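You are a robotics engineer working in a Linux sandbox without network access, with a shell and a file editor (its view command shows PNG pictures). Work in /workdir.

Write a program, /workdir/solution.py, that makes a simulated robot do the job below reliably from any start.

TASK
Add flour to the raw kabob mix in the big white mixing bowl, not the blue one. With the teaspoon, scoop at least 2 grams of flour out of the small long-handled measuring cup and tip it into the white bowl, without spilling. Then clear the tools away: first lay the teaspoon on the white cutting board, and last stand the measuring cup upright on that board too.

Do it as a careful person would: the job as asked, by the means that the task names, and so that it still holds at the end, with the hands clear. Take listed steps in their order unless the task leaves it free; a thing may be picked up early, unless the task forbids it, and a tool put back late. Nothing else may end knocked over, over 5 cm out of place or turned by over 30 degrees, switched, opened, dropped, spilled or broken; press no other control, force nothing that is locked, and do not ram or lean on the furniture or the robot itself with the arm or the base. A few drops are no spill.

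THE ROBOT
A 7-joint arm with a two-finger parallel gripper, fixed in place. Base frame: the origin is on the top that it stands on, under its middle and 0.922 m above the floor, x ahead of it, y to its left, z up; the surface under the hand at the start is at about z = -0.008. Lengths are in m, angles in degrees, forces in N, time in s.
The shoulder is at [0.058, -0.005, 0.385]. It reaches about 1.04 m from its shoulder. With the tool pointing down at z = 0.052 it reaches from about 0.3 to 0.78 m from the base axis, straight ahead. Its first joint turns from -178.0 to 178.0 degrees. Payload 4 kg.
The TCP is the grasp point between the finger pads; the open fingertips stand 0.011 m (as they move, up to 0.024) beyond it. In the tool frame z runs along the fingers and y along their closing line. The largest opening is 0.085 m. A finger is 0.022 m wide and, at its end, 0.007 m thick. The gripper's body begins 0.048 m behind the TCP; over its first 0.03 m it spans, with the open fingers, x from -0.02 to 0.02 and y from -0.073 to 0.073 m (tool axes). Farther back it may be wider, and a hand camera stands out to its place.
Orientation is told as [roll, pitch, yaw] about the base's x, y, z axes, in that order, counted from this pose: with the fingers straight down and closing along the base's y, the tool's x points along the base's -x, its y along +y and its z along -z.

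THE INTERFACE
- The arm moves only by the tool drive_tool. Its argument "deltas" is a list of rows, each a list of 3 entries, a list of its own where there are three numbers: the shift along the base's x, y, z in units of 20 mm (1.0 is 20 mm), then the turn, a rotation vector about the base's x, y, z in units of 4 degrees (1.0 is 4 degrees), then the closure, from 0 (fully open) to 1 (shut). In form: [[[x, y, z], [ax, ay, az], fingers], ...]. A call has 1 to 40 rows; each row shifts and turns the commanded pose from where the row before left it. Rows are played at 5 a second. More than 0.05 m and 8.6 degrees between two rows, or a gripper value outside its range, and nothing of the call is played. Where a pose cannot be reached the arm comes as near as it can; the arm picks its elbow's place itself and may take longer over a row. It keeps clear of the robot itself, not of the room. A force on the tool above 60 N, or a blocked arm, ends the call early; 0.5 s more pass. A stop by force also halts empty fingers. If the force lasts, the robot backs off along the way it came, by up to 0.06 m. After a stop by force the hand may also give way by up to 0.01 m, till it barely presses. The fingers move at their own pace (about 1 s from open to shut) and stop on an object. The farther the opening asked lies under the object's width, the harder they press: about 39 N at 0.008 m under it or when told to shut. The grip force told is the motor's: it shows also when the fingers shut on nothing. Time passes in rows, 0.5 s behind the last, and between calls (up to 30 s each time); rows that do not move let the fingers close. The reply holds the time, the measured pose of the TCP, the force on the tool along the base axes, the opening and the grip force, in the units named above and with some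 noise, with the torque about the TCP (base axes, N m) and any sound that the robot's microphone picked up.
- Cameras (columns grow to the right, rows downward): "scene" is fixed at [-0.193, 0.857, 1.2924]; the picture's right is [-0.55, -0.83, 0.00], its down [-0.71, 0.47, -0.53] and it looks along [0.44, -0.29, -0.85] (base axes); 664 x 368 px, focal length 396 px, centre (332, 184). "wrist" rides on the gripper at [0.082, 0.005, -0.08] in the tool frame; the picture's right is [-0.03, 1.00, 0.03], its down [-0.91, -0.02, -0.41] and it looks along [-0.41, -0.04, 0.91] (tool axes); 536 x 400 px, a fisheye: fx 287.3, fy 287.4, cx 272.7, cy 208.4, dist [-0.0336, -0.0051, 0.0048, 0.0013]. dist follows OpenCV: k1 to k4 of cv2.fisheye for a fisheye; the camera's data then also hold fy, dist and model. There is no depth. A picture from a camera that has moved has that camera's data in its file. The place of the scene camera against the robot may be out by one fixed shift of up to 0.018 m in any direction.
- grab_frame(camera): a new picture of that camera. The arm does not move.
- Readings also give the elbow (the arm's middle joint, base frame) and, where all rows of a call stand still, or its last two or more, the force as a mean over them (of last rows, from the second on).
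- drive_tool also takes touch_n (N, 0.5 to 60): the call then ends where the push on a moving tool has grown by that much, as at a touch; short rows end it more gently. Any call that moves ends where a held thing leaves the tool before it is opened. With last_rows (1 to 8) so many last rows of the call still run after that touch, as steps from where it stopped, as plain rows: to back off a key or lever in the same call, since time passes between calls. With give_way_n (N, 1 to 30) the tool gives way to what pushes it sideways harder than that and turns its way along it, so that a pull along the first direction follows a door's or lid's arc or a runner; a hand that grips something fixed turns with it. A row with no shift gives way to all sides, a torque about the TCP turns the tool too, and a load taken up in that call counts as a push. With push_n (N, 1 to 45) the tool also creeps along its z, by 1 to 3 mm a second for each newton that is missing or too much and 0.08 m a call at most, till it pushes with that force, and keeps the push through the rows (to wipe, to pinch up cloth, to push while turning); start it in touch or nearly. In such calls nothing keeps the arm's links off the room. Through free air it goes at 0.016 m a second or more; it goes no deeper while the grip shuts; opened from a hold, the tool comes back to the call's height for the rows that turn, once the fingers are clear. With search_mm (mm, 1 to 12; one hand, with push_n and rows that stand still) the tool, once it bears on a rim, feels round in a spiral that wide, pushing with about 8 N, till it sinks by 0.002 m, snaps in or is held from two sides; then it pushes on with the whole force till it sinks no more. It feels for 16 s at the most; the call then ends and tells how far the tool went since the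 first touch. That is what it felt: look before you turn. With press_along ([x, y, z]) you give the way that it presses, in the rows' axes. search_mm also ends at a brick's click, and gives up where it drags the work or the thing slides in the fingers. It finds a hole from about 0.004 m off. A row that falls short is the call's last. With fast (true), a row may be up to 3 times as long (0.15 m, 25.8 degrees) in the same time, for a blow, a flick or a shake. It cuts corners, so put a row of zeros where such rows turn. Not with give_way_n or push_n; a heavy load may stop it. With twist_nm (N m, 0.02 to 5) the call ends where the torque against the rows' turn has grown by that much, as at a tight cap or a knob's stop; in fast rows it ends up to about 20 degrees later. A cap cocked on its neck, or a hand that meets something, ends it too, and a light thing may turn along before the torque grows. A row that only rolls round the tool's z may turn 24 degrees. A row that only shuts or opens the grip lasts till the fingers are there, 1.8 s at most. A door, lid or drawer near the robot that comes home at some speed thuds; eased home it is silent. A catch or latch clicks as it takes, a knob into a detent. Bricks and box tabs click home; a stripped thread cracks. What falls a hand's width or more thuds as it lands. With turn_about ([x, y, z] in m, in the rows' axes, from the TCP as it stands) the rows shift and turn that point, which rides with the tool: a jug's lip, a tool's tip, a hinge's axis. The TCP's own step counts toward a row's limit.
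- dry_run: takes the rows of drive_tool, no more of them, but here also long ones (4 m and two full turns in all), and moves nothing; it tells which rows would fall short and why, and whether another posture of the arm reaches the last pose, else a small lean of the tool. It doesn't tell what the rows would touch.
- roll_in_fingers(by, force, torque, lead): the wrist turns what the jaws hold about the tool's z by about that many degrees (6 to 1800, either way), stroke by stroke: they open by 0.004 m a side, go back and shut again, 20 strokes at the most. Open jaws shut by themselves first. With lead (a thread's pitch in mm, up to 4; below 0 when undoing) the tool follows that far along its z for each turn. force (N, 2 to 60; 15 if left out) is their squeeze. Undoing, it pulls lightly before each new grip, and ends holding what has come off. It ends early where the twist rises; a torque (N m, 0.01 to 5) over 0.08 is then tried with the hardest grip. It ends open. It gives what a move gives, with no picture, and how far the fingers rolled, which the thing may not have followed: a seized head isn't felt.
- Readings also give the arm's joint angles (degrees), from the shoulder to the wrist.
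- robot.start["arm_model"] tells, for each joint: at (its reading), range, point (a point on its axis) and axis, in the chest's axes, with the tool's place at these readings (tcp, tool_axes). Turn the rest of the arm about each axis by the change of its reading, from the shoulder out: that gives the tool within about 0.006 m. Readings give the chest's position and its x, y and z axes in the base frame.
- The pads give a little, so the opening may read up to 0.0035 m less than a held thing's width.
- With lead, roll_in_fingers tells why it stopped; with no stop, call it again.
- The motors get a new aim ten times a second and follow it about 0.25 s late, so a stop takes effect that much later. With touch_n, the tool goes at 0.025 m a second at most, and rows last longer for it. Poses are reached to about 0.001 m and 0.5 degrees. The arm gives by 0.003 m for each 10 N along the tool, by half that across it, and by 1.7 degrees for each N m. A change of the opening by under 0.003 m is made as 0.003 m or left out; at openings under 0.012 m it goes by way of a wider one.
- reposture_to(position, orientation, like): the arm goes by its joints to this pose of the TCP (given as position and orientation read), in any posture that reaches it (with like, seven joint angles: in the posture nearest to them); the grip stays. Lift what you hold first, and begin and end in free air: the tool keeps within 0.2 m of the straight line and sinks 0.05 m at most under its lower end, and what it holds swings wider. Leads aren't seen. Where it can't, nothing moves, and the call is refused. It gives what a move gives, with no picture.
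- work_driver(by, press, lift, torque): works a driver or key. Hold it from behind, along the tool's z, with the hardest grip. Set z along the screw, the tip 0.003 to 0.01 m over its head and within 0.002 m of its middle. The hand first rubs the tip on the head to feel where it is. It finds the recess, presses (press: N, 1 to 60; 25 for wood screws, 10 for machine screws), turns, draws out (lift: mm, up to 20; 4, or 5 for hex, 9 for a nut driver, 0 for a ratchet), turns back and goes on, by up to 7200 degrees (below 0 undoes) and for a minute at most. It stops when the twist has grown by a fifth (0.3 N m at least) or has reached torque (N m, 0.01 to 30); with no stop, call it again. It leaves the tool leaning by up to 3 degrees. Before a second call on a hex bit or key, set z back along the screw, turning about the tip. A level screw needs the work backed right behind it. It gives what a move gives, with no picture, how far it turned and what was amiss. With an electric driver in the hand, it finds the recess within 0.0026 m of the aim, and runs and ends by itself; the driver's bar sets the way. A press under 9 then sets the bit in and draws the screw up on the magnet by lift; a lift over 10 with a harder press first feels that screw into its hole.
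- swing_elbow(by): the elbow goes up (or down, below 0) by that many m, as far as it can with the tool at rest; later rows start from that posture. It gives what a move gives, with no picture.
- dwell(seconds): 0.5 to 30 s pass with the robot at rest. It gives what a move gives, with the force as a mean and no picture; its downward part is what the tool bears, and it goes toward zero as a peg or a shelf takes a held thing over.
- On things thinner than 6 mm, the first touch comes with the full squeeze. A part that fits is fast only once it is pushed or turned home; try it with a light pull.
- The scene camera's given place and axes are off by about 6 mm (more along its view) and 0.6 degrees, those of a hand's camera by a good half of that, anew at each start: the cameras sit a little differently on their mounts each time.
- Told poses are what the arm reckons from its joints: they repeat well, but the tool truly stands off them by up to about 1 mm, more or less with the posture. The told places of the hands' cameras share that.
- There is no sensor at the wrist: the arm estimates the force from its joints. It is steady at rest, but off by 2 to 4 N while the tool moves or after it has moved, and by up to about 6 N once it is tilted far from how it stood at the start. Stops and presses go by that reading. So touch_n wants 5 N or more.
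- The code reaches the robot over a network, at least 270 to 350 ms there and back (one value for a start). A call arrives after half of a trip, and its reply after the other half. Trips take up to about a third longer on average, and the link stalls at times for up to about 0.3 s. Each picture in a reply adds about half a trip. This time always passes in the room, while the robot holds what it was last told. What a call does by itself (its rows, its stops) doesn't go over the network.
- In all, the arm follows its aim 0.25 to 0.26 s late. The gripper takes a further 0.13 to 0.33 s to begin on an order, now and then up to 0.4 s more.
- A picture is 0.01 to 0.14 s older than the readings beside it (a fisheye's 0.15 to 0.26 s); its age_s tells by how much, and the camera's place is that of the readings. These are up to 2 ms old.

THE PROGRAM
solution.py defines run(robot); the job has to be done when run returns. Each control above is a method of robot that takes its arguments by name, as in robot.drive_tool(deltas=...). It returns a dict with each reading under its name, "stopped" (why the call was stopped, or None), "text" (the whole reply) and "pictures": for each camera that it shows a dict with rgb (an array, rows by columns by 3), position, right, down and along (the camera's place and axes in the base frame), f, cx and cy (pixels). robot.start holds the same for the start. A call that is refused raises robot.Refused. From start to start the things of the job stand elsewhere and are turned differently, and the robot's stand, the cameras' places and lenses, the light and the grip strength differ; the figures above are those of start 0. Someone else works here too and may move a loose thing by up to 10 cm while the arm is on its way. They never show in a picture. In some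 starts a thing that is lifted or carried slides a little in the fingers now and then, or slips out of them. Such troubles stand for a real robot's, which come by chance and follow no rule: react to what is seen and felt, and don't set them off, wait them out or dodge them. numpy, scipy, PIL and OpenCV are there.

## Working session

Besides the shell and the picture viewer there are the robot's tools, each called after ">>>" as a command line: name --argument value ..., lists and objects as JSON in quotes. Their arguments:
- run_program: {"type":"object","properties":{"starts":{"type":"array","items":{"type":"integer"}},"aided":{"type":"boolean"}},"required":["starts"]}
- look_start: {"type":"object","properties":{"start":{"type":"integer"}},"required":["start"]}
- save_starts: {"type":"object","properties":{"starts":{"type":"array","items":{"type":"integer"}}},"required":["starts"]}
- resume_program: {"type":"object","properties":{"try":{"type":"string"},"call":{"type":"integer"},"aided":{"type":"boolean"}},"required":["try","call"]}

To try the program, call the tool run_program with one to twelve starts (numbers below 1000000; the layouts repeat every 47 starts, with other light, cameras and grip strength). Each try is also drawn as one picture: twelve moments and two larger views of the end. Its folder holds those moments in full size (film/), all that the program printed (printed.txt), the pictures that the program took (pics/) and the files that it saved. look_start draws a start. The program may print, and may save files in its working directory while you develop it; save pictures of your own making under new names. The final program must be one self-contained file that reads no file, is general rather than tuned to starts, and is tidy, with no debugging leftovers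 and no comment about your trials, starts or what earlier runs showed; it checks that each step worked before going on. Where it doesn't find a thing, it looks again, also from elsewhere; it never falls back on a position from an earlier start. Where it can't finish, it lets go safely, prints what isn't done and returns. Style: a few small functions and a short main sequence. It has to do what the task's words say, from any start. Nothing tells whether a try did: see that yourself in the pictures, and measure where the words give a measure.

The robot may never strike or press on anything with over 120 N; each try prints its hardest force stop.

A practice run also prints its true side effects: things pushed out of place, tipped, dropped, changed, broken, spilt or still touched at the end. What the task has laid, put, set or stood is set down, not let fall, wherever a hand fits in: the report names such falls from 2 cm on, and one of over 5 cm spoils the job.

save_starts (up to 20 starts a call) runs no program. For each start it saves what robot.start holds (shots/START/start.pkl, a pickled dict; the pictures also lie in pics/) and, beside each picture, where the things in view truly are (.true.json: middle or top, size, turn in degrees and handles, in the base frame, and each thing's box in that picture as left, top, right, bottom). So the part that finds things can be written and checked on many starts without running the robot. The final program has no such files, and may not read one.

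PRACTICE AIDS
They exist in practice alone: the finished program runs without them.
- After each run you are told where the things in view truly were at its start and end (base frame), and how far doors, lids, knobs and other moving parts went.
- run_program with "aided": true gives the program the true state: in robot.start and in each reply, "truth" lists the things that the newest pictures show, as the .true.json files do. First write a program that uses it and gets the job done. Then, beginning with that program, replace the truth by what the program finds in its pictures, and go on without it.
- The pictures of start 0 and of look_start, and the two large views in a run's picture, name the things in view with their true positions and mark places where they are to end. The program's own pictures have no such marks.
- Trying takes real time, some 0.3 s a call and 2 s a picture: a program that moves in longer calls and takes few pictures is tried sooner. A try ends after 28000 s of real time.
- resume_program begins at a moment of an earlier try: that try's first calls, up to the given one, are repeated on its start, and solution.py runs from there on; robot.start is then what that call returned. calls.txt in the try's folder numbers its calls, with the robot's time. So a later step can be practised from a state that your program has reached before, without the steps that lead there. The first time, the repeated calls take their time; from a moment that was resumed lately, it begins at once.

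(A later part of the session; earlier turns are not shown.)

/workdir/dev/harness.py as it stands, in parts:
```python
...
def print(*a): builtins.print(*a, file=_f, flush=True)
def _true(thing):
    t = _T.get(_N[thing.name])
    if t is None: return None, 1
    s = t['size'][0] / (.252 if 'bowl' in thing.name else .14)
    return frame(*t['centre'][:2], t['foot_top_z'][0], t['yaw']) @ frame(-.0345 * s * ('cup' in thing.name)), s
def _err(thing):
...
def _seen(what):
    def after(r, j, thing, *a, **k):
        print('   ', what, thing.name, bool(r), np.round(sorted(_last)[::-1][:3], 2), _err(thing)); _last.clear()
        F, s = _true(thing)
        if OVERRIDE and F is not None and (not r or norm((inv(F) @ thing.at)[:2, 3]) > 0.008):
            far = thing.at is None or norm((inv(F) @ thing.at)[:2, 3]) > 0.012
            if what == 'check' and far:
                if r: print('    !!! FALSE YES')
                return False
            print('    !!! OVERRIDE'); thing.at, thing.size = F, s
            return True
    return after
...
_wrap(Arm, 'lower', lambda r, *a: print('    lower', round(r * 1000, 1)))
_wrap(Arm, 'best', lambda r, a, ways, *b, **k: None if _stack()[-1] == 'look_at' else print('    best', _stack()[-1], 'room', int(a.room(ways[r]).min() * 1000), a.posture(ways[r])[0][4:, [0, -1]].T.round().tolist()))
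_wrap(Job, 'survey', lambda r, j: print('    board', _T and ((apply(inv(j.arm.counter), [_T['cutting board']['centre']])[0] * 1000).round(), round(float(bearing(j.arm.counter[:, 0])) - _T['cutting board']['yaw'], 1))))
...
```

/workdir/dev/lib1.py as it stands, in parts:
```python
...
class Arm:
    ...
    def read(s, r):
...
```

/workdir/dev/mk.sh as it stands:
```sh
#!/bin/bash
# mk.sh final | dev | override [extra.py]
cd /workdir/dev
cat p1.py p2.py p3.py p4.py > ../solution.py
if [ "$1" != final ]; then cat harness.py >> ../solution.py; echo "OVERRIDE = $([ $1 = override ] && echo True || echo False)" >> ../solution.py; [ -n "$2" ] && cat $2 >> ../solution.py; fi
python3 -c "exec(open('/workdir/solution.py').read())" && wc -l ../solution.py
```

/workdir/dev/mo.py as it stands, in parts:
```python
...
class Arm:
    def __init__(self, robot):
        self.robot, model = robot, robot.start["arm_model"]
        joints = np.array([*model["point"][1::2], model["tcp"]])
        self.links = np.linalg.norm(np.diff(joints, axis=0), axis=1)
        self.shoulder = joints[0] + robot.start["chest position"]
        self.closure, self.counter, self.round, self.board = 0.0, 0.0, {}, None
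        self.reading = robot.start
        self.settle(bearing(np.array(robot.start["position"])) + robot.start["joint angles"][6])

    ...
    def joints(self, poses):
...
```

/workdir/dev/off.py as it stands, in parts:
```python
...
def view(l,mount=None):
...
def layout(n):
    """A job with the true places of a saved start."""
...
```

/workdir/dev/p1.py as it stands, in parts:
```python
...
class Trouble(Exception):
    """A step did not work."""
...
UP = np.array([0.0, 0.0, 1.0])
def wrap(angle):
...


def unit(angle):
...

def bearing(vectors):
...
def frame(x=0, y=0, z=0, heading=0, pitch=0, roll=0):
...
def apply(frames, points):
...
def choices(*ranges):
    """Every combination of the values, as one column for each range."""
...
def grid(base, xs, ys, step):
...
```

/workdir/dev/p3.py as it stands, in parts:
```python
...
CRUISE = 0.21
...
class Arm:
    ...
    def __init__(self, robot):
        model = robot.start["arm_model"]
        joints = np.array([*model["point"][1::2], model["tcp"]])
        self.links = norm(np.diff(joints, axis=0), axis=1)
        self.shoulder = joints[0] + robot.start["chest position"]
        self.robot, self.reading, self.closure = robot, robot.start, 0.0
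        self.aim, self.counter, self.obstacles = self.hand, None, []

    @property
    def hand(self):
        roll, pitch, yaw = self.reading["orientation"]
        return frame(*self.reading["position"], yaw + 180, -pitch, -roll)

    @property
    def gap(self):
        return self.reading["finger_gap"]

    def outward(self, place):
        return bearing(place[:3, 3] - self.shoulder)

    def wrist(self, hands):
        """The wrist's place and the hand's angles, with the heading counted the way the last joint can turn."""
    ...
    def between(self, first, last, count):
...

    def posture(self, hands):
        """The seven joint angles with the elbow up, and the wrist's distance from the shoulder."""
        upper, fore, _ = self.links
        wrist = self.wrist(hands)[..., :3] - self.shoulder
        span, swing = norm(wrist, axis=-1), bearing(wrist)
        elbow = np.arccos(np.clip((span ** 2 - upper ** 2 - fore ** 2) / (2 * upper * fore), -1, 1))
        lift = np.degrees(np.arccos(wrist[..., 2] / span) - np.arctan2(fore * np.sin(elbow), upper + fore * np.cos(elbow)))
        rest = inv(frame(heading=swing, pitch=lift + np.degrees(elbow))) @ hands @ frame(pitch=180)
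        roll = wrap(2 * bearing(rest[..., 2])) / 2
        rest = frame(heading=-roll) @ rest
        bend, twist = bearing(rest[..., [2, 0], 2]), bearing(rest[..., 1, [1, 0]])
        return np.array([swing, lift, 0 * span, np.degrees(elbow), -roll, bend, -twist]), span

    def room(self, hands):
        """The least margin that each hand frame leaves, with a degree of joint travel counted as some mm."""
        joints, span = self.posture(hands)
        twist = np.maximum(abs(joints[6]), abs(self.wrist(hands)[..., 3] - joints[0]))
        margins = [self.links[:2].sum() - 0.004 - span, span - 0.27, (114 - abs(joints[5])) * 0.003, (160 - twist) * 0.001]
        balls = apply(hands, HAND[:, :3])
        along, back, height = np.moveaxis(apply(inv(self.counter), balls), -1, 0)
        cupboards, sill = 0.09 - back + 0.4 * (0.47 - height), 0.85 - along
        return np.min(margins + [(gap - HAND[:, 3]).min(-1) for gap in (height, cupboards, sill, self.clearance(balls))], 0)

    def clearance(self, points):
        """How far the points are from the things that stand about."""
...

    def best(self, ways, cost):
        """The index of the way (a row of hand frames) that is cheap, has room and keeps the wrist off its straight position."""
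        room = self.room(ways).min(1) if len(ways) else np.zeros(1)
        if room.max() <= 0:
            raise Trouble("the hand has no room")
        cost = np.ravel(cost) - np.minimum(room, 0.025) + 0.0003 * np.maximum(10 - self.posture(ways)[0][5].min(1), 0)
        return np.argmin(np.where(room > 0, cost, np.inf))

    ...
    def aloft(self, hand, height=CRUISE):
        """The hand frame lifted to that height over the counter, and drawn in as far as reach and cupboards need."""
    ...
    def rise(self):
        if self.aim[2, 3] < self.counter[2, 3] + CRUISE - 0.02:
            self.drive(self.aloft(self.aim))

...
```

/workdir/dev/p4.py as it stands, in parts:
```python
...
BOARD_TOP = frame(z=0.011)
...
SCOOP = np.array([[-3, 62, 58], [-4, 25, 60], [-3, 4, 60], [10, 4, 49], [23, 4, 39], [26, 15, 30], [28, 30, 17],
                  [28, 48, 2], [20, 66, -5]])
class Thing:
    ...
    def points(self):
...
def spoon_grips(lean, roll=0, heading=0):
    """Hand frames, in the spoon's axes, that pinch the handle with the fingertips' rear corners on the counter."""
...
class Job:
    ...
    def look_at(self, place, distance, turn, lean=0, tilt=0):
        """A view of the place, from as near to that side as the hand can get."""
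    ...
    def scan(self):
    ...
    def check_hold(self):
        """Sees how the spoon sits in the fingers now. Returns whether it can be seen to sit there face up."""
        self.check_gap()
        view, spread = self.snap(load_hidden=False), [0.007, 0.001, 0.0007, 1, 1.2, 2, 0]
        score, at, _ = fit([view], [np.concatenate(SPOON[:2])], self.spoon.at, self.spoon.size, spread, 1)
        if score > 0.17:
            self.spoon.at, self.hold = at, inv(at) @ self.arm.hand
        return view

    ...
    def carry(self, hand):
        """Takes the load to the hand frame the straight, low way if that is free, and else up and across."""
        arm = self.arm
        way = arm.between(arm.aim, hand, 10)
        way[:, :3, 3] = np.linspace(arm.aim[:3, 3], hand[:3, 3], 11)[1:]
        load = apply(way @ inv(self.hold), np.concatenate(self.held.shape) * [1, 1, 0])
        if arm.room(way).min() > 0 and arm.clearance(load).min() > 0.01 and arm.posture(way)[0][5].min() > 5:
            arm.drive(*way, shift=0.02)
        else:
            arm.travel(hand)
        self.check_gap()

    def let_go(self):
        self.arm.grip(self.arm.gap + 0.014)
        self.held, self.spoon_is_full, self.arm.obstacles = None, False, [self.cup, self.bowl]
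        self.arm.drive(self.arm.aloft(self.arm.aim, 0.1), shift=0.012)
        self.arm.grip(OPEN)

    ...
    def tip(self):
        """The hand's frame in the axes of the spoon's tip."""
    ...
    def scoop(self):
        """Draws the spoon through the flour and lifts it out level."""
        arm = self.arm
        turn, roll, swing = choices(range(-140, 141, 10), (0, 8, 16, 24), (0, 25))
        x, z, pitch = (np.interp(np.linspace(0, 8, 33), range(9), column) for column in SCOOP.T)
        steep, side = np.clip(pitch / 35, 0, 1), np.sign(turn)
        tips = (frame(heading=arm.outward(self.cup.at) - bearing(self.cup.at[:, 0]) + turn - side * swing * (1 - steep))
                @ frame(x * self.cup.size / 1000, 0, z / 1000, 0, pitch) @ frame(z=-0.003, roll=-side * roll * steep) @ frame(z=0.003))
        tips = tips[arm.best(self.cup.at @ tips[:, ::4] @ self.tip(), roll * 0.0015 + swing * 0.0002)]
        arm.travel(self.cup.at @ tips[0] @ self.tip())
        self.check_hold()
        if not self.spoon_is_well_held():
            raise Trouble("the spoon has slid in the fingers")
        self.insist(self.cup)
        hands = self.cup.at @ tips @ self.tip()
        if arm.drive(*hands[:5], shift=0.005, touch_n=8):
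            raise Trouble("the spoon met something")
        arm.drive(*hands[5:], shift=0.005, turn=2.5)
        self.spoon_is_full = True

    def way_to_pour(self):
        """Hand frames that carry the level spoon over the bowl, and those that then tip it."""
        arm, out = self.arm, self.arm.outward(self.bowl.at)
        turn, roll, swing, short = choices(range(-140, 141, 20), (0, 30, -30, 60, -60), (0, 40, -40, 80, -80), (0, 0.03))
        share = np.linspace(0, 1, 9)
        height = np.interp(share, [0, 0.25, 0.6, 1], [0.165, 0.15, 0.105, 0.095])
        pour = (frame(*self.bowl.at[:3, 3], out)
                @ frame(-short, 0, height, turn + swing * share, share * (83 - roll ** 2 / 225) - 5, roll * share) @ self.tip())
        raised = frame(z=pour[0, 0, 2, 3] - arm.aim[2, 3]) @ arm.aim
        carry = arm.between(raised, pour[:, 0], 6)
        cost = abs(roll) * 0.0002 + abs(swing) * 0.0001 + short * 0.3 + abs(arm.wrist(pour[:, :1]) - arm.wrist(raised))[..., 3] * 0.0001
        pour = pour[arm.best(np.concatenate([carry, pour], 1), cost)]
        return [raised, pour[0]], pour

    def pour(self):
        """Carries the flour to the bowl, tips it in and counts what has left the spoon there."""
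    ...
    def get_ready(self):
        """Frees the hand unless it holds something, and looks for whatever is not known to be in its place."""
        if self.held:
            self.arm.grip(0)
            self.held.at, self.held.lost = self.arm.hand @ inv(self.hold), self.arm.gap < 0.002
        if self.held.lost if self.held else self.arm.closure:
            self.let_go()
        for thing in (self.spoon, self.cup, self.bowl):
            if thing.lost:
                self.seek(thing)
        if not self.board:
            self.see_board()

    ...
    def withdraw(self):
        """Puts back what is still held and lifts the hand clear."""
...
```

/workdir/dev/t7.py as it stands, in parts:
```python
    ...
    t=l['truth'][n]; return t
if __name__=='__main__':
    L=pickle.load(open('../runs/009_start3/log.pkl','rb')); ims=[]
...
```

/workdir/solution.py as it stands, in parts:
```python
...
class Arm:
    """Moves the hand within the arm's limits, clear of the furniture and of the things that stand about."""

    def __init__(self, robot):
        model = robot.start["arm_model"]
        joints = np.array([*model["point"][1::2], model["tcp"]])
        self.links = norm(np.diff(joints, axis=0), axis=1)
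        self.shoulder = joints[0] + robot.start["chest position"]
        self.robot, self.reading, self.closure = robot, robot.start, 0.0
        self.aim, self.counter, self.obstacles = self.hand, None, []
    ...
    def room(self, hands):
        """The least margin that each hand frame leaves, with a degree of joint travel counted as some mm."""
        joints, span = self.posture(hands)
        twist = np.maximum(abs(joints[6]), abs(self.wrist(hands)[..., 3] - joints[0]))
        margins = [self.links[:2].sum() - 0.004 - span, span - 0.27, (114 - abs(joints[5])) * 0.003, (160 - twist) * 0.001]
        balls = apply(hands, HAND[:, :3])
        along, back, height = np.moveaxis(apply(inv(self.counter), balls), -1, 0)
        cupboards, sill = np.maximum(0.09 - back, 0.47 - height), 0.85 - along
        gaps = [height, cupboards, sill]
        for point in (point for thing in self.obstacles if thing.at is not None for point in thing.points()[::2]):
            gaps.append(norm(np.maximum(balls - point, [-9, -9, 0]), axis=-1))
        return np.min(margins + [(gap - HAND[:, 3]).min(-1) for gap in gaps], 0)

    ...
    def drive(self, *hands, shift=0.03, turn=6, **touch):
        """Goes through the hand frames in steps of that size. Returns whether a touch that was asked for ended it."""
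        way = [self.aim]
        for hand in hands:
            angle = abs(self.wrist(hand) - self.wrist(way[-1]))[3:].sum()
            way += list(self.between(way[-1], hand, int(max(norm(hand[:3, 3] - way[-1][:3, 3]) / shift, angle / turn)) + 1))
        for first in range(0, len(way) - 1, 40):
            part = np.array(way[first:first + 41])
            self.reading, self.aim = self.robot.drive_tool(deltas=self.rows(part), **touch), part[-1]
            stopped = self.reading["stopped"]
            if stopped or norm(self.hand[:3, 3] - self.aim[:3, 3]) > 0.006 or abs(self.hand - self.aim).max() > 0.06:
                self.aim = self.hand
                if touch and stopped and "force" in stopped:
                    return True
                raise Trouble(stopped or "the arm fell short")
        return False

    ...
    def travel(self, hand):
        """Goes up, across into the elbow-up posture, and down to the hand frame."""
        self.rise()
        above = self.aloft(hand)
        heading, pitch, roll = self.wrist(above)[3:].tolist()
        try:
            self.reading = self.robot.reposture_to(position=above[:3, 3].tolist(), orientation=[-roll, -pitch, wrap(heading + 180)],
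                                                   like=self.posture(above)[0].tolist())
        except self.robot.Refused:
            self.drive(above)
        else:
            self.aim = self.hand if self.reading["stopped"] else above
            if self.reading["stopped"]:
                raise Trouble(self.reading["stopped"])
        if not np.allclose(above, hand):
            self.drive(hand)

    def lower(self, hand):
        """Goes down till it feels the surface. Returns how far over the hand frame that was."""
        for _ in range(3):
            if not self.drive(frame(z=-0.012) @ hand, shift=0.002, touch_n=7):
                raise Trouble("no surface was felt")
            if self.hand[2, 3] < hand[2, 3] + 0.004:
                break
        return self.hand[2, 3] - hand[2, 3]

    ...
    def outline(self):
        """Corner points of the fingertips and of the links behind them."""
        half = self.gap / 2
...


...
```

```bash
cd /workdir/dev && python3 - <<'E'
s=open('p4.py').read()
s=s.replace('''        self.arm.drive(self.arm.aloft(self.arm.aim, 0.1), shift=0.012)
''','''        self.arm.drive(frame(z=np.clip(0.11 - self.arm.height, 0, 0.06)) @ self.arm.aim, shift=0.012)
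''').replace('''    def let_go(self):
''','''    def let_go(self):
        """Opens the fingers a little, draws them straight up if they are low, and opens them wide."""
''')
s=s.replace('''        if self.held.lost if self.held else self.arm.closure:
''','''        if not self.held or self.held.lost:
''')
s=s.replace("Returns whether it can be seen to sit there face up.","Returns the view.")
open('p4.py','w').write(s)
s=open('p3.py').read()
s=s.replace('''    def outward(''','''    @property
    def height(self):
        return self.aim[2, 3] - self.counter[2, 3]

    def outward(''').replace("if self.aim[2, 3] < self.counter[2, 3] + CRUISE - 0.02:","if self.height < CRUISE - 0.02:")
open('p3.py','w').write(s)
s=open('harness.py').read()
s=s.replace("np.round(sorted(_last)[::-1][:3], 2), _err(thing))","np.round(sorted(_last)[::-1][:3], 2), _err(thing), round(float(thing.roll)))")
s=s.replace("thing.at, thing.size = F, s\n","thing.at, thing.size, thing.lost = F, s, False\n")
s=s.replace("return frame(*t['centre'][:2], t['foot_top_z'][0], t['yaw'])","return frame(*t['centre'][:2], t['centre'][2] - t['size'][2] / 2, t['yaw'])")
open('harness.py','w').write(s)
E
cat > dry.py <<'E'
from off import *
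import off, traceback
class FB(Board):
    def __init__(s,top,spoon=None):
        s.top=top; P=grid(np.eye(4),*zip(-s.HALF,s.HALF),s.STEP); x,y=P[...,0],P[...,1]
        s.bare=(x>-.195)&(x<.15)&(y>-.155)&((y<-.065)|((x<-.1)&(y<0)))
        if spoon is not None:
            for p in apply(inv(top),spoon): s.bare&=np.hypot(x-p[0],y-p[1])>.006
        s.open=s.bare|(y<-.14)
    def is_unchanged(s,v): return True
def dry(n,seed=0,verbose=False):
    j=layout(n); a=j.arm; B=a.counter; out=[]; rng=np.random.default_rng(seed*100+n); worst=[9]
    if seed:
        th=[j.spoon,j.spoon,j.cup,j.bowl][seed%4]; at0=th.at
        for _ in range(200):
            th.at=frame(*(unit(rng.uniform(0,360))*rng.uniform(.05,.1)))@at0
            q=apply(inv(B),th.points()); oth=np.concatenate([t.points() for t in (j.spoon,j.cup,j.bowl) if t is not th])
            if q[:,0].min()>.22 and q[:,0].max()<.95 and np.maximum(q[:,0]-.29,q[:,1]+.17).min()>0 and norm((th.points()[:,None]-oth)[...,:2],axis=-1).min()>.02 and norm(j.cup.at[:2,3]-j.bowl.at[:2,3])>.17 and norm(th.at[:2,3])>.28: break
        else: th.at=at0
    def setp(h):
        hd,p,r=Rotation.from_matrix(h[:3,:3]).as_euler('ZYX',degrees=True)
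        a.reading=dict(a.reading,position=h[:3,3],orientation=[-r,-p,hd-180],stopped=None); a.aim=h; return a.reading
    def note(w):
        u,v,z=apply(inv(B),w).T; worst[0]=min(worst[0],np.maximum(.13-v,.5-z).min()-.046)
    def drive(*H,**k):
        for h in H:
            W=a.between(a.aim,h,8); note(a.wrist(W)[:,:3]); q,sp=a.posture(W)
            if sp.max()>.736 or sp.min()<.245: out.append('REACH:%s:%.3f-%.3f'%([s.name for s in traceback.extract_stack()][-2],sp.min(),sp.max()))
            setp(h)
        return False
    def rep(position,orientation,like):
        h=frame(*position,orientation[2]+180,-orientation[1],-orientation[0]); w=np.array([a.wrist(x)[:3]-a.shoulder for x in (a.aim,h)])
        pol=np.linspace(*np.c_[norm(w[:,:2],axis=1),bearing(w),w[:,2]],12); note(np.array([r*unit(b)+z*UP for r,b,z in pol])+a.shoulder)
        if j.held and 'carry' in [s.name for s in traceback.extract_stack()]: out.append('high')
        if a.posture(h)[1]>.736: out.append('REPREACH')
        return setp(h)
    a.drive=drive; j.robot.reposture_to=rep
    a.lower=lambda h:(setp(h),0)[1]
    a.grip=lambda o:a.reading.update(finger_gap=max(o,.007))
    j.snap=lambda **k:None; j.check=lambda *x:True; j.check_hold=lambda:None; j.heap_colours=lambda v:None; off.weigh=lambda *x:4
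    def sb():
        top=B@BOARD_TOP; [j.look_at(top@frame(x,-.07),.34,-15) for x in (-.08,.1)]; j.board=FB(top,j.spoon.points())
    j.see_board=sb
    b0=a.best
    def best(ways,cost):
        i=b0(ways,cost); nm=traceback.extract_stack()[-2].name
        if nm!='look_at': out.append('%s:%d'%(nm[:4]+nm[-2:],a.room(ways[i]).min()*1000)+('(q6 %d)'%a.posture(ways[i])[0][5].min() if a.posture(ways[i])[0][5].min()<5 else ''))
        return i
    a.best=best
    for t in (j.spoon,j.cup,j.bowl): t.lost=False
    try:
        j.scan()
        for st in (j.add_flour,j.lay_spoon,j.stand_cup): j.get_ready(); st()
        j.withdraw()
    except Trouble as e: out.append('FAIL %s %s'%([s.name for s in traceback.extract_tb(e.__traceback__)][-3],e))
    print(n,seed,'cupb %.3f'%worst[0],' '.join(out),flush=True)
if __name__=='__main__':
    from multiprocessing import Pool
    cv2.setNumThreads(1)
    with Pool(2) as p: p.starmap(dry,[(n,s) for s in eval(sys.argv[2]) for n in eval(sys.argv[1])],1)
E
export OMP_NUM_THREADS=1; time python3 dry.py 'range(36)' '[0]'
```

```text
0 0 cupb 0.133 takeon:17 scooop:26 way_ur:47 lay_on:29 high planup:11 planup:41
1 0 cupb 0.208 takeon:19 turnon:17 takeon:17 scooop:26 way_ur:36 lay_on:24 planup:7 planup:24
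2 0 cupb 0.055 takeon:17(q6 -11) scooop:26 way_ur:32 lay_on:29 high planup:12 planup:41
3 0 cupb 0.083 takeon:17 scooop:19 way_ur:28 lay_on:29 high planup:11 planup:29
4 0 cupb 0.164 takeon:5 scooop:26 way_ur:32 lay_on:29 high planup:11 planup:32
5 0 cupb 0.058 takeon:17(q6 -24) scooop:26 way_ur:23 lay_on:29 high planup:8 planup:41
6 0 cupb 0.134 takeon:12(q6 -19) scooop:26 way_ur:34 lay_on:29 high planup:11 planup:33
7 0 cupb 0.059 takeon:19 turnon:17 takeon:17 scooop:26 way_ur:40 lay_on:29 high planup:11 planup:36
8 0 cupb 0.169 takeon:19 scooop:23 way_ur:31 lay_on:30 planup:11 planup:15
9 0 cupb 0.119 takeon:6 scooop:19 way_ur:25 lay_on:29 high planup:11 planup:34
10 0 cupb 0.137 takeon:17 scooop:26 way_ur:25 lay_on:29 high planup:11 planup:35
11 0 cupb 0.167 takeon:17(q6 -13) scooop:25 way_ur:41 lay_on:29 high planup:10 planup:18
12 0 cupb 0.130 takeon:17 scooop:26 way_ur:36 lay_on:29 high planup:11 planup:33
13 0 cupb 0.120 takeon:9(q6 -37) scooop:23(q6 -28) way_ur:20 lay_on:30 high planup:11 planup:41
14 0 cupb 0.062 takeon:0 scooop:23 way_ur:20 lay_on:30 high planup:11 planup:41
15 0 cupb 0.131 takeon:19 turnon:17 takeon:17 scooop:12 way_ur:19 lay_on:29 planup:11 planup:25
16 0 cupb 0.105 takeon:19 scooop:23 way_ur:27 lay_on:30 planup:7 planup:35
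17 0 cupb 0.085 takeon:7 scooop:26 way_ur:23 lay_on:29 high planup:11 planup:41
18 0 cupb 0.210 takeon:17 scooop:26 way_ur:26 lay_on:29 planup:5 planup:10
19 0 cupb 0.086 takeon:19 turnon:17 takeon:17 scooop:26 way_ur:46 lay_on:29 high planup:11 planup:41
20 0 cupb 0.091 takeon:13 scooop:8 way_ur:16 lay_on:30 planup:11 planup:33
21 0 cupb 0.094 takeon:19 turnon:17 takeon:17 scooop:26 way_ur:24 lay_on:29 high planup:11 planup:31
22 0 cupb 0.065 takeon:19 turnon:17 takeon:17 scooop:25 way_ur:28 lay_on:29 high planup:11 planup:41
23 0 cupb 0.124 takeon:19 scooop:16 way_ur:34 lay_on:30 high planup:11 planup:28
24 0 cupb 0.125 takeon:19 turnon:17 takeon:17 scooop:26 way_ur:25 lay_on:29 high planup:11 planup:35
25 0 cupb 0.089 takeon:17 scooop:11 way_ur:25 lay_on:29 high planup:9 planup:26
27 0 cupb 0.056 takeon:19 turnon:8 high takeon:8 FAIL scoop the hand has no room
26 0 cupb 0.122 takeon:17 scooop:20 way_ur:34 lay_on:29 high planup:11 planup:35
28 0 cupb 0.115 takeon:7 scooop:23 way_ur:27 lay_on:29 high planup:11 planup:41
29 0 cupb 0.099 takeon:17(q6 -24) scooop:26 way_ur:31 lay_on:29 high planup:11 planup:41
31 0 cupb 0.172 takeon:13 scooop:23 way_ur:33 lay_on:30 high planup:11 planup:34
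30 0 cupb 0.194 takeon:19 turnon:17 takeon:17 scooop:26 way_ur:23 lay_on:29 planup:9 planup:12
32 0 cupb 0.156 takeon:16 scooop:19 way_ur:28 lay_on:29 high planup:11 planup:25
33 0 cupb 0.110 takeon:17(q6 -12) scooop:15 way_ur:35 lay_on:29 high planup:7 planup:40
34 0 cupb 0.085 takeon:19 turnon:16 takeon:17 scooop:23 way_ur:24 lay_on:29 high planup:11 planup:41
35 0 cupb 0.113 takeon:19 scooop:19 way_ur:31 lay_on:30 high planup:12 planup:32
real	0m35.275s
user	1m8.133s
sys	0m1.038s
```

```bash
cd /workdir/dev && python3 - <<'E'
s=open('p4.py').read()
s=s.replace('''        """Takes the load to the hand frame the straight, low way if that is free, and else up and across."""
        arm = self.arm
        way = arm.between(arm.aim, hand, 10)
        way[:, :3, 3] = np.linspace(arm.aim[:3, 3], hand[:3, 3], 11)[1:]
''','''        """Takes the load to the hand frame low over the counter if that way is free, and else up and across."""
        arm, way = self.arm, self.arm.arc(hand)
''')
s=s.replace("roll * 0.0015 + swing * 0.0002)]","roll * 0.0015 + swing * 0.0002, steady=True)]").replace("np.concatenate([carry, pour], 1), cost)]","np.concatenate([carry, pour], 1), cost, steady=True)]")
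open('p4.py','w').write(s)
s=open('p3.py').read()
s=s.replace('''    def posture(''','''    def arc(self, hand):
        """Frames that lead the fingers round the shoulder to the hand frame."""
        way = self.between(self.aim, hand, 12)
        first, last = (np.array([self.aim[:2, 3], hand[:2, 3]]) - self.shoulder[:2]) @ [1, 1j]
        path = first * (last / first) ** np.linspace(0, 1, 13)[1:]
        way[:, :2, 3] = np.c_[path.real, path.imag] + self.shoulder[:2]
        return way

    def posture(''')
s=s.replace("def best(self, ways, cost):","def best(self, ways, cost, steady=False):").replace('''        cost = np.ravel(cost) - np.minimum(room, 0.025) + 0.0003 * np.maximum(10 - self.posture(ways)[0][5].min(1), 0)
''','''        straight = np.maximum(10 - self.posture(ways)[0][5].min(1), 0)
        cost = np.ravel(cost) - np.minimum(room, 0.025) + straight * (0.001 if steady else 0.0003)
''')
open('p3.py','w').write(s)
E
cat > t9.py <<'E'
from off import *
j=layout(27); arm=j.arm; j.hold=spoon_grips(32)
print(j.cup.at[:3,3],j.bowl.at[:3,3],arm.shoulder)
x,z,pitch=SCOOP.T
for turn in range(-140,141,20):
    H=j.cup.at@frame(heading=arm.outward(j.cup.at)-bearing(j.cup.at[:,0])+turn)@frame(x/1000,0,z/1000,0,pitch)@j.tip()
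    q,sp=arm.posture(H); print(turn,(arm.room(H)*1000).round(),sp.min().round(3),q[4:,[0,4,8]].T.round().tolist())
E
python3 t9.py
```

```text
[ 0.161  0.255 -0.005] [ 0.357  0.028 -0.005] [ 0.065 -0.003  0.385]
-140 [-57. -65. -64. -32.  -9.   5.  -6. -10. -10.] 0.205 [[50.0, -29.0, -172.0], [29.0, -9.0, -169.0], [14.0, 62.0, -170.0]]
-120 [-25. -30. -28. -16.  -4.  13.  -3.  -7.  -8.] 0.24 [[83.0, -26.0, 177.0], [44.0, -9.0, -164.0], [22.0, 55.0, -168.0]]
-100 [  8.   8.  10.  -7.   0.  -8.  -8. -10. -10.] 0.272 [[-67.0, 28.0, -15.0], [60.0, -8.0, -160.0], [34.0, 46.0, -170.0]]
-80 [ 40.  43.  41.  19.   3.   2.  -8. -16. -20.] 0.272 [[-45.0, 33.0, -19.0], [77.0, -7.0, -157.0], [52.0, 37.0, -180.0]]
-60 [ 67.  62.  41.  34.   5. -18. -31. -13.   6.] 0.239 [[-30.0, 38.0, -18.0], [-84.0, 6.0, 24.0], [85.0, 33.0, 154.0]]
-40 [ 87.  62.  41.  34.   5. -34. -76. -84. -74.] 0.186 [[-19.0, 43.0, -13.0], [-61.0, 5.0, 21.0], [-56.0, -45.0, -62.0]]
-20 [  98.   62.   41.   35.    5.  -46. -113. -153. -153.] 0.117 [[-9.0, 46.0, -7.0], [-33.0, 4.0, 13.0], [-37.0, -96.0, -94.0]]
0 [  98.   62.   41.   34.    5.  -50. -128. -189. -198.] 0.072 [[0.0, 47.0, 0.0], [-0.0, 4.0, 0.0], [-0.0, 157.0, -0.0]]
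20 [  98.   62.   41.   34.    5.  -46. -113. -153. -153.] 0.117 [[9.0, 46.0, 7.0], [33.0, 4.0, -13.0], [37.0, -96.0, 94.0]]
40 [ 87.  62.  41.  35.   5. -34. -76. -84. -74.] 0.186 [[19.0, 43.0, 13.0], [61.0, 5.0, -21.0], [56.0, -45.0, 62.0]]
60 [ 67.  62.  41.  34.   5. -18. -31. -13.   6.] 0.239 [[30.0, 38.0, 18.0], [84.0, 6.0, -24.0], [-85.0, 33.0, -154.0]]
80 [ 40.  43.  41.  19.   3.   2.  -8. -16. -20.] 0.272 [[45.0, 33.0, 19.0], [-77.0, -7.0, 157.0], [-52.0, 37.0, 180.0]]
100 [  8.   8.  10.  -7.   0.  -8.  -8. -10. -18.] 0.272 [[67.0, 28.0, 15.0], [-60.0, -8.0, 160.0], [-34.0, 46.0, 170.0]]
120 [-25. -30. -28. -16.  -4.  13.  -3.  -7. -28.] 0.24 [[-83.0, -26.0, -177.0], [-44.0, -9.0, 164.0], [-22.0, 55.0, 168.0]]
140 [-57. -65. -64. -32.  -9.   5.  -6. -10. -10.] 0.205 [[-50.0, -29.0, 172.0], [-29.0, -9.0, 169.0], [-14.0, 62.0, 170.0]]
```

```bash
cd /workdir/dev && python3 - <<'E'
s=open('p3.py').read()
s=s.replace('''        twist = np.maximum(abs(joints[6]), abs(self.wrist(hands)[..., 3] - joints[0]))
        margins = [self.links[:2].sum() - 0.004 - span, span - 0.27,''','''        twist = abs(self.wrist(hands)[..., 3] - joints[0])
        margins = [self.links[:2].sum() - 0.004 - span, span - 0.26,''')
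s=s.replace('''        straight = np.maximum(10 - self.posture(ways)[0][5].min(1), 0)
        cost = np.ravel(cost) - np.minimum(room, 0.025) + straight * (0.001 if steady else 0.0003)
''','''        *_, bend, twist = self.posture(ways)[0]
        strain = np.maximum(10 - bend.min(1), 0) * (1 if steady else 0.3) + np.maximum(abs(twist).max(1) - 140, 0) * 1.5
        cost = np.ravel(cost) - np.minimum(room, 0.025) + 0.001 * strain
''').replace("is cheap, has room and keeps the wrist off its straight position.","is cheap, has room and keeps the wrist bent and little twisted.")
open('p3.py','w').write(s)
s=open('p4.py').read()
s=s.replace('''        if arm.room(way).min() > 0 and arm.clearance(load).min() > 0.01 and arm.posture(way)[0][5].min() > 5:
''','''        *_, bend, twist = arm.posture(way)[0]
        if arm.room(way).min() > 0 and arm.clearance(load).min() > 0.01 and bend.min() > 5 and abs(twist).max() < 160:
''')
open('p4.py','w').write(s)
E
export OMP_NUM_THREADS=1; python3 dry.py 'range(36)' '[0]' > d0.txt; grep -c high d0.txt; grep -E 'FAIL|REACH|^27|^13|op:[0-9]+\(|ur:[0-9]+\(' d0.txt;  python3 dry.py 'range(36)' '[1,2,3,4,5]' > d1.txt; grep -c high d1.txt;  grep -E 'FAIL|REACH|^27|op:[0-9]+\(|ur:[0-9]+\(|cupb (-|0.0[012])' d1.txt
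```

```text
0
0multiprocessing.pool.RemoteTraceback: 
"""
Traceback (most recent call last):
  File "/workdir/dev/dry.py", line 53, in dry
    for st in (j.add_flour,j.lay_spoon,j.stand_cup): j.get_ready(); st()
                                                                    ~~^^
  File "<string>", line 760, in add_flour
  File "<string>", line 703, in scoop
TypeError: dry.<locals>.best() got an unexpected keyword argument 'steady'
"""

The above exception was the direct cause of the following exception:

Traceback (most recent call last):
  File "/workdir/dev/dry.py", line 60, in <module>
    with Pool(2) as p: p.starmap(dry,[(n,s) for s in eval(sys.argv[2]) for n in eval(sys.argv[1])],1)
                       ~~~~~~~~~^^^^^^^^^^^^^^^^^^^^^^^^^^^^^^^^^^^^^^^^^^^^^^^^^^^^^^^^^^^^^^^^^^^^^
TypeError: dry.<locals>.best() got an unexpected keyword argument 'steady'
multiprocessing.pool.RemoteTraceback: 
"""
Traceback (most recent call last):
  File "/workdir/dev/dry.py", line 53, in dry
    for st in (j.add_flour,j.lay_spoon,j.stand_cup): j.get_ready(); st()
                                                                    ~~^^
  File "<string>", line 760, in add_flour
  File "<string>", line 703, in scoop
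TypeError: dry.<locals>.best() got an unexpected keyword argument 'steady'
"""

The above exception was the direct cause of the following exception:

Traceback (most recent call last):
  File "/workdir/dev/dry.py", line 60, in <module>
    with Pool(2) as p: p.starmap(dry,[(n,s) for s in eval(sys.argv[2]) for n in eval(sys.argv[1])],1)
                       ~~~~~~~~~^^^^^^^^^^^^^^^^^^^^^^^^^^^^^^^^^^^^^^^^^^^^^^^^^^^^^^^^^^^^^^^^^^^^^
TypeError: dry.<locals>.best() got an unexpected keyword argument 'steady'
```

```bash
cd /workdir/dev && sed -i 's/def best(ways,cost):/def best(ways,cost,**k):/; s/i=b0(ways,cost);/i=b0(ways,cost,**k);/' dry.py
export OMP_NUM_THREADS=1; python3 dry.py 'range(36)' '[0]' > d0.txt 2>&1; grep -c high d0.txt; grep -E 'Error|FAIL|REACH|^27|^13|op:[0-9]+\(|ur:[0-9]+\(' d0.txt;  python3 dry.py 'range(36)' '[1,2,3,4,5]' > d1.txt 2>&1; grep -c high d1.txt;  grep -E 'Error|FAIL|REACH|^27|op:[0-9]+\(|ur:[0-9]+\(|cupb (-|0.0[012])' d1.txt
```

```text
7
13 0 cupb 0.119 takeon:19(q6 -37) scooop:23 way_ur:34 lay_on:30 planup:11 planup:41
27 0 cupb 0.048 takeon:19 turnon:17 high takeon:19 scooop:14(q6 -7) way_ur:3(q6 -21) lay_on:30 high planup:11(q6 -9) planup:27
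34
27 1 cupb 0.048 takeon:19 turnon:17 high takeon:19 scooop:14(q6 -7) way_ur:3(q6 -21) lay_on:30 high planup:11(q6 -9) planup:27
27 2 cupb 0.049 takeon:19 turnon:17 high takeon:19 scooop:20 way_ur:14 lay_on:30 high planup:11(q6 3) planup:27
33 2 cupb 0.170 takeon:17(q6 -12) FAIL scoop the hand has no room
25 3 cupb 0.174 takeon:17 FAIL scoop the hand has no room
27 3 cupb 0.056 takeon:19 turnon:17 high takeon:19 scooop:14(q6 -7) FAIL way_to_pour the hand has no room
27 4 cupb 0.055 takeon:19 scooop:14 FAIL way_to_pour the hand has no room
27 5 cupb 0.049 takeon:19 scooop:14(q6 -7) way_ur:1 lay_on:30 high planup:11(q6 -9) planup:27
```

```bash
cd /workdir/dev && cat > p3.py <<'E'
# ---------------------------------------------------------------- motion

OPEN = 0.085
CRUISE = 0.21
# Balls (x, y, z, radius) that enclose the hand and its camera.
HAND = np.array([[0, 0, 0.02, 0.025], [0, 0.04, 0.06, 0.03], [0, -0.04, 0.06, 0.03], [0, 0, 0.11, 0.045],
                 [0.08, 0, 0.09, 0.03], [0.02, 0, 0.17, 0.07], [0, 0, 0.24, 0.05], [0, 0, 0.31, 0.06]])


def strides(way):
    """The shifts and the turns from each frame of a way to the next."""
    turns = Rotation.from_matrix(way[1:, :3, :3] @ way[:-1, :3, :3].swapaxes(1, 2)).as_rotvec(degrees=True)
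    return np.diff(way[:, :3, 3], axis=0), turns


class Arm:
    """Moves the hand within the arm's limits, clear of the furniture and of the things that stand about."""

    def __init__(self, robot):
        model = robot.start["arm_model"]
        joints = np.array([*model["point"][1::2], model["tcp"]])
        self.links = norm(np.diff(joints, axis=0), axis=1)
        self.shoulder = joints[0] + robot.start["chest position"]
        self.robot, self.reading, self.closure = robot, robot.start, 0.0
        self.aim, self.counter, self.obstacles = self.hand, None, []

    @property
    def hand(self):
        roll, pitch, yaw = self.reading["orientation"]
        return frame(*self.reading["position"], yaw + 180, -pitch, -roll)

    @property
    def gap(self):
        return self.reading["finger_gap"]

    @property
    def height(self):
        return self.aim[2, 3] - self.counter[2, 3]

    def outward(self, place):
        return bearing(place[:3, 3] - self.shoulder)

    def polar(self, hands, by_wrist=True):
        """Radius, swing and height of the wrist (or the fingers) from the shoulder, and the hand's twist, pitch and roll."""
        place = hands[..., :3, 3] + hands[..., :3, 2] * self.links[2] * by_wrist - self.shoulder
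        angles = wrap(bearing(hands[..., 0]) - bearing(place)), -np.degrees(np.arcsin(hands[..., 2, 0])), bearing(hands[..., 2, 2:0:-1])
        return norm(place[..., :2], axis=-1), bearing(place), place[..., 2], *angles

    def between(self, first, last, count, by_wrist=True):
        """The way from one hand frame to another that leads the wrist (or the fingers) round the shoulder."""
        ends = zip(self.polar(first, by_wrist), self.polar(last, by_wrist))
        radius, swing, height, *angles = (np.linspace(*pair, count + 1, axis=-1) for pair in ends)
        return frame(*self.shoulder, swing) @ frame(radius, 0, height, *angles) @ frame(z=-self.links[2] * by_wrist)

    def posture(self, hands):
        """The seven joint angles with the elbow up."""
        (upper, fore, _), (radius, swing, height, *_) = self.links, self.polar(hands)
        elbow = np.arccos(np.clip((radius ** 2 + height ** 2 - upper ** 2 - fore ** 2) / (2 * upper * fore), -1, 1))
        lift = np.degrees(np.arctan2(radius, height) - np.arctan2(fore * np.sin(elbow), upper + fore * np.cos(elbow)))
        rest = inv(frame(heading=swing, pitch=lift + np.degrees(elbow))) @ hands @ frame(pitch=180)
        roll = wrap(2 * bearing(rest[..., 2])) / 2
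        rest = frame(heading=-roll) @ rest
        bend, twist = bearing(rest[..., [2, 0], 2]), bearing(rest[..., 1, [1, 0]])
        return np.array([swing, lift, 0 * swing, np.degrees(elbow), -roll, bend, -twist])

    def strain(self, ways):
        """By how many degrees each way (a row of hand frames) brings the wrist too near straight or twists it too far."""
        *_, bend, twist = self.posture(ways)
        return np.maximum(10 - bend.min(-1), 0) + np.maximum(abs(twist).max(-1) - 150, 0)

    def clearance(self, points):
        """How far the points are from the things that stand about."""
        nearest = np.ones(points.shape[:-1])
        for top in (top for thing in self.obstacles if thing.at is not None for top in thing.points()[::2]):
            nearest = np.minimum(nearest, norm(np.maximum(points - top, [-np.inf, -np.inf, 0]), axis=-1))
        return nearest

    def room(self, hands):
        """The least margin that each hand frame leaves, with a degree of joint travel counted as some mm."""
        radius, _, height, twist, _, _ = self.polar(hands)
        span, bend = np.hypot(radius, height), self.posture(hands)[5]
        margins = [self.links[:2].sum() - 0.004 - span, span - 0.26, (114 - abs(bend)) * 0.003, (160 - abs(twist)) * 0.001]
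        balls = apply(hands, HAND[:, :3])
        along, back, up = np.moveaxis(apply(inv(self.counter), balls), -1, 0)
        cupboards, sill = 0.09 - back + 0.4 * (0.47 - up), 0.85 - along
        return np.min(margins + [(gap - HAND[:, 3]).min(-1) for gap in (up, cupboards, sill, self.clearance(balls))], 0)

    def best(self, ways, cost, per_strain=0.0003):
        """The index of the way that is cheap, has room and strains the wrist little."""
        room = self.room(ways).min(1) if len(ways) else np.zeros(1)
        if room.max() <= 0:
            raise Trouble("the hand has no room")
        cost = np.ravel(cost) - np.minimum(room, 0.025) + per_strain * self.strain(ways)
        return np.argmin(np.where(room > 0, cost, np.inf))

    def drive(self, *hands, shift=0.03, turn=6, **touch):
        """Goes through the hand frames in strides of that size. Returns whether a touch that was asked for ended it."""
        way = [self.aim]
        for hand in hands:
            whole = 10 * norm(strides(self.between(way[-1], hand, 10)), axis=-1).max(1)
            way += list(self.between(way[-1], hand, int(max(whole / [shift, turn])) + 1)[1:])
        for first in range(0, len(way) - 1, 40):
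            part = np.array(way[first:first + 41])
            rows = [[(move / 0.02).tolist(), (swivel / 4).tolist(), self.closure] for move, swivel in zip(*strides(part))]
            self.reading, self.aim = self.robot.drive_tool(deltas=rows, **touch), part[-1]
            stopped = self.reading["stopped"]
            if stopped or norm(self.hand[:3, 3] - self.aim[:3, 3]) > 0.006 or abs(self.hand - self.aim).max() > 0.06:
                self.aim = self.hand
                if touch and stopped and "force" in stopped:
                    return True
                raise Trouble(stopped or "the arm fell short")
        return False

    def aloft(self, hand, height=CRUISE):
        """The hand frame lifted to that height over the counter, and drawn in as far as reach and cupboards need."""
        inward, = choices(np.arange(0, 0.25, 0.01))
        share, (x, y, _) = np.linspace(0.25, 1, 4), -unit(self.outward(hand))
        ways = frame(inward * x * share, inward * y * share, max(self.counter[2, 3] + height - hand[2, 3], 0) * share) @ hand
        return ways[np.argmax(np.minimum(self.room(ways), 0.015).sum(1) - 0.05 * inward[:, 0]), -1]

    def rise(self):
        if self.height < CRUISE - 0.02:
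            self.drive(self.aloft(self.aim))

    def travel(self, hand):
        """Goes up, across into the elbow-up posture, and down to the hand frame."""
        self.rise()
        above = self.aloft(hand)
        _, swing, _, twist, pitch, roll = map(float, self.polar(above))
        try:
            self.reading = self.robot.reposture_to(position=above[:3, 3].tolist(), orientation=[-roll, -pitch, wrap(swing + twist + 180)],
                                                   like=self.posture(above).tolist())
        except self.robot.Refused:
            self.drive(above)
        else:
            self.aim = self.hand if self.reading["stopped"] else above
            if self.reading["stopped"]:
                raise Trouble(self.reading["stopped"])
        if not np.allclose(above, hand):
            self.drive(hand)

    def lower(self, hand):
        """Goes down till it feels the surface. Returns how far over the hand frame that was."""
        for _ in range(3):
            if not self.drive(frame(z=-0.012) @ hand, shift=0.002, touch_n=7):
                raise Trouble("no surface was felt")
            if self.hand[2, 3] < hand[2, 3] + 0.004:
                break
        return self.hand[2, 3] - hand[2, 3]

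    def grip(self, opening):
        self.closure = 1 - min(opening / OPEN, 1)
        self.reading = self.robot.drive_tool(deltas=[[[0, 0, 0], [0, 0, 0], self.closure]] * 2)

    def outline(self):
        """Corner points of the fingertips and of the links behind them."""
        half = self.gap / 2
        tip = [(half - 0.002, -0.025), (half + 0.01, -0.025), (half - 0.002, 0.02), (half + 0.016, 0.02)]
        links = [(half - 0.004, 0.012), (half + 0.02, 0.012), (0, 0.05), (0.078, 0.055), (0, 0.09), (0.078, 0.09)]
        return [apply(self.hand, [[x, side * y, z] for x in (-width, width) for y, z in corners])
                for side in (1, -1) for width, corners in ((0.013, tip), (0.021, links))]


E
python3 - <<'E'
s=open('p4.py').read()
s=s.replace("arm, way = self.arm, self.arm.arc(hand)","arm, way = self.arm, self.arm.between(self.arm.aim, hand, 12, by_wrist=False)[1:]")
s=s.replace('''        *_, bend, twist = arm.posture(way)[0]
''','').replace("bend.min() > 5 and abs(twist).max() < 160","arm.strain(way) < 10").replace("steady=True","per_strain=0.001")
s=s.replace("abs(arm.wrist(pour[:, :1]) - arm.wrist(raised))[..., 3] * 0.0001","abs(arm.polar(pour[:, :1])[3] - arm.polar(raised)[3]) * 0.0001")
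s=s.replace("carry = arm.between(raised, pour[:, 0], 6)","carry = arm.between(raised, pour[:, 0], 6)[:, 1:]")
open('p4.py','w').write(s)
s=open('harness.py').read()
s=s.replace("a.posture(ways[r])[0][4:","a.posture(ways[r])[4:"); open('harness.py','w').write(s)
s=open('dry.py').read()
s=s.replace("note(a.wrist(W)[:,:3]); q,sp=a.posture(W)","note(wr(W)); sp=norm(wr(W)-a.shoulder,axis=-1)").replace("a.wrist(x)[:3]","wr(x)").replace("a.posture(h)[1]>.736","norm(wr(h)-a.shoulder)>.736").replace("[0][5]","[5]").replace("    def note(w):","    wr=lambda H:(H@frame(z=a.links[2]))[...,:3,3]\n    def note(w):")
open('dry.py','w').write(s)
E
export OMP_NUM_THREADS=1; python3 dry.py 'range(36)' '[0,1,3,4]' > d0.txt 2>&1; grep -c high d0.txt; grep -E 'Error|FAIL|REACH|^27|op:[0-9]+\(|ur:[0-9]+\(|cupb (-|0.0[012])' d0.txt; ./mk.sh override
```

```text
13
27 0 cupb 0.056 takeon:19 turnon:17 high takeon:17 scooop:15(q6 -14) way_ur:12 lay_on:29 high planup:11(q6 -9) planup:27
27 1 cupb 0.056 takeon:19 turnon:17 takeon:17 scooop:15(q6 -14) way_ur:12 lay_on:29 high planup:11(q6 -9) planup:27
25 3 cupb 0.174 takeon:17 FAIL scoop the hand has no room
27 3 cupb 0.056 takeon:19 turnon:17 high takeon:17 scooop:15(q6 -14) way_ur:22 lay_on:29 high planup:11(q6 -9) planup:27
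27 4 cupb 0.048 takeon:17 scooop:15(q6 -14) way_ur:12 lay_on:29 high planup:11(q6 -9) planup:27
915 ../solution.py
```

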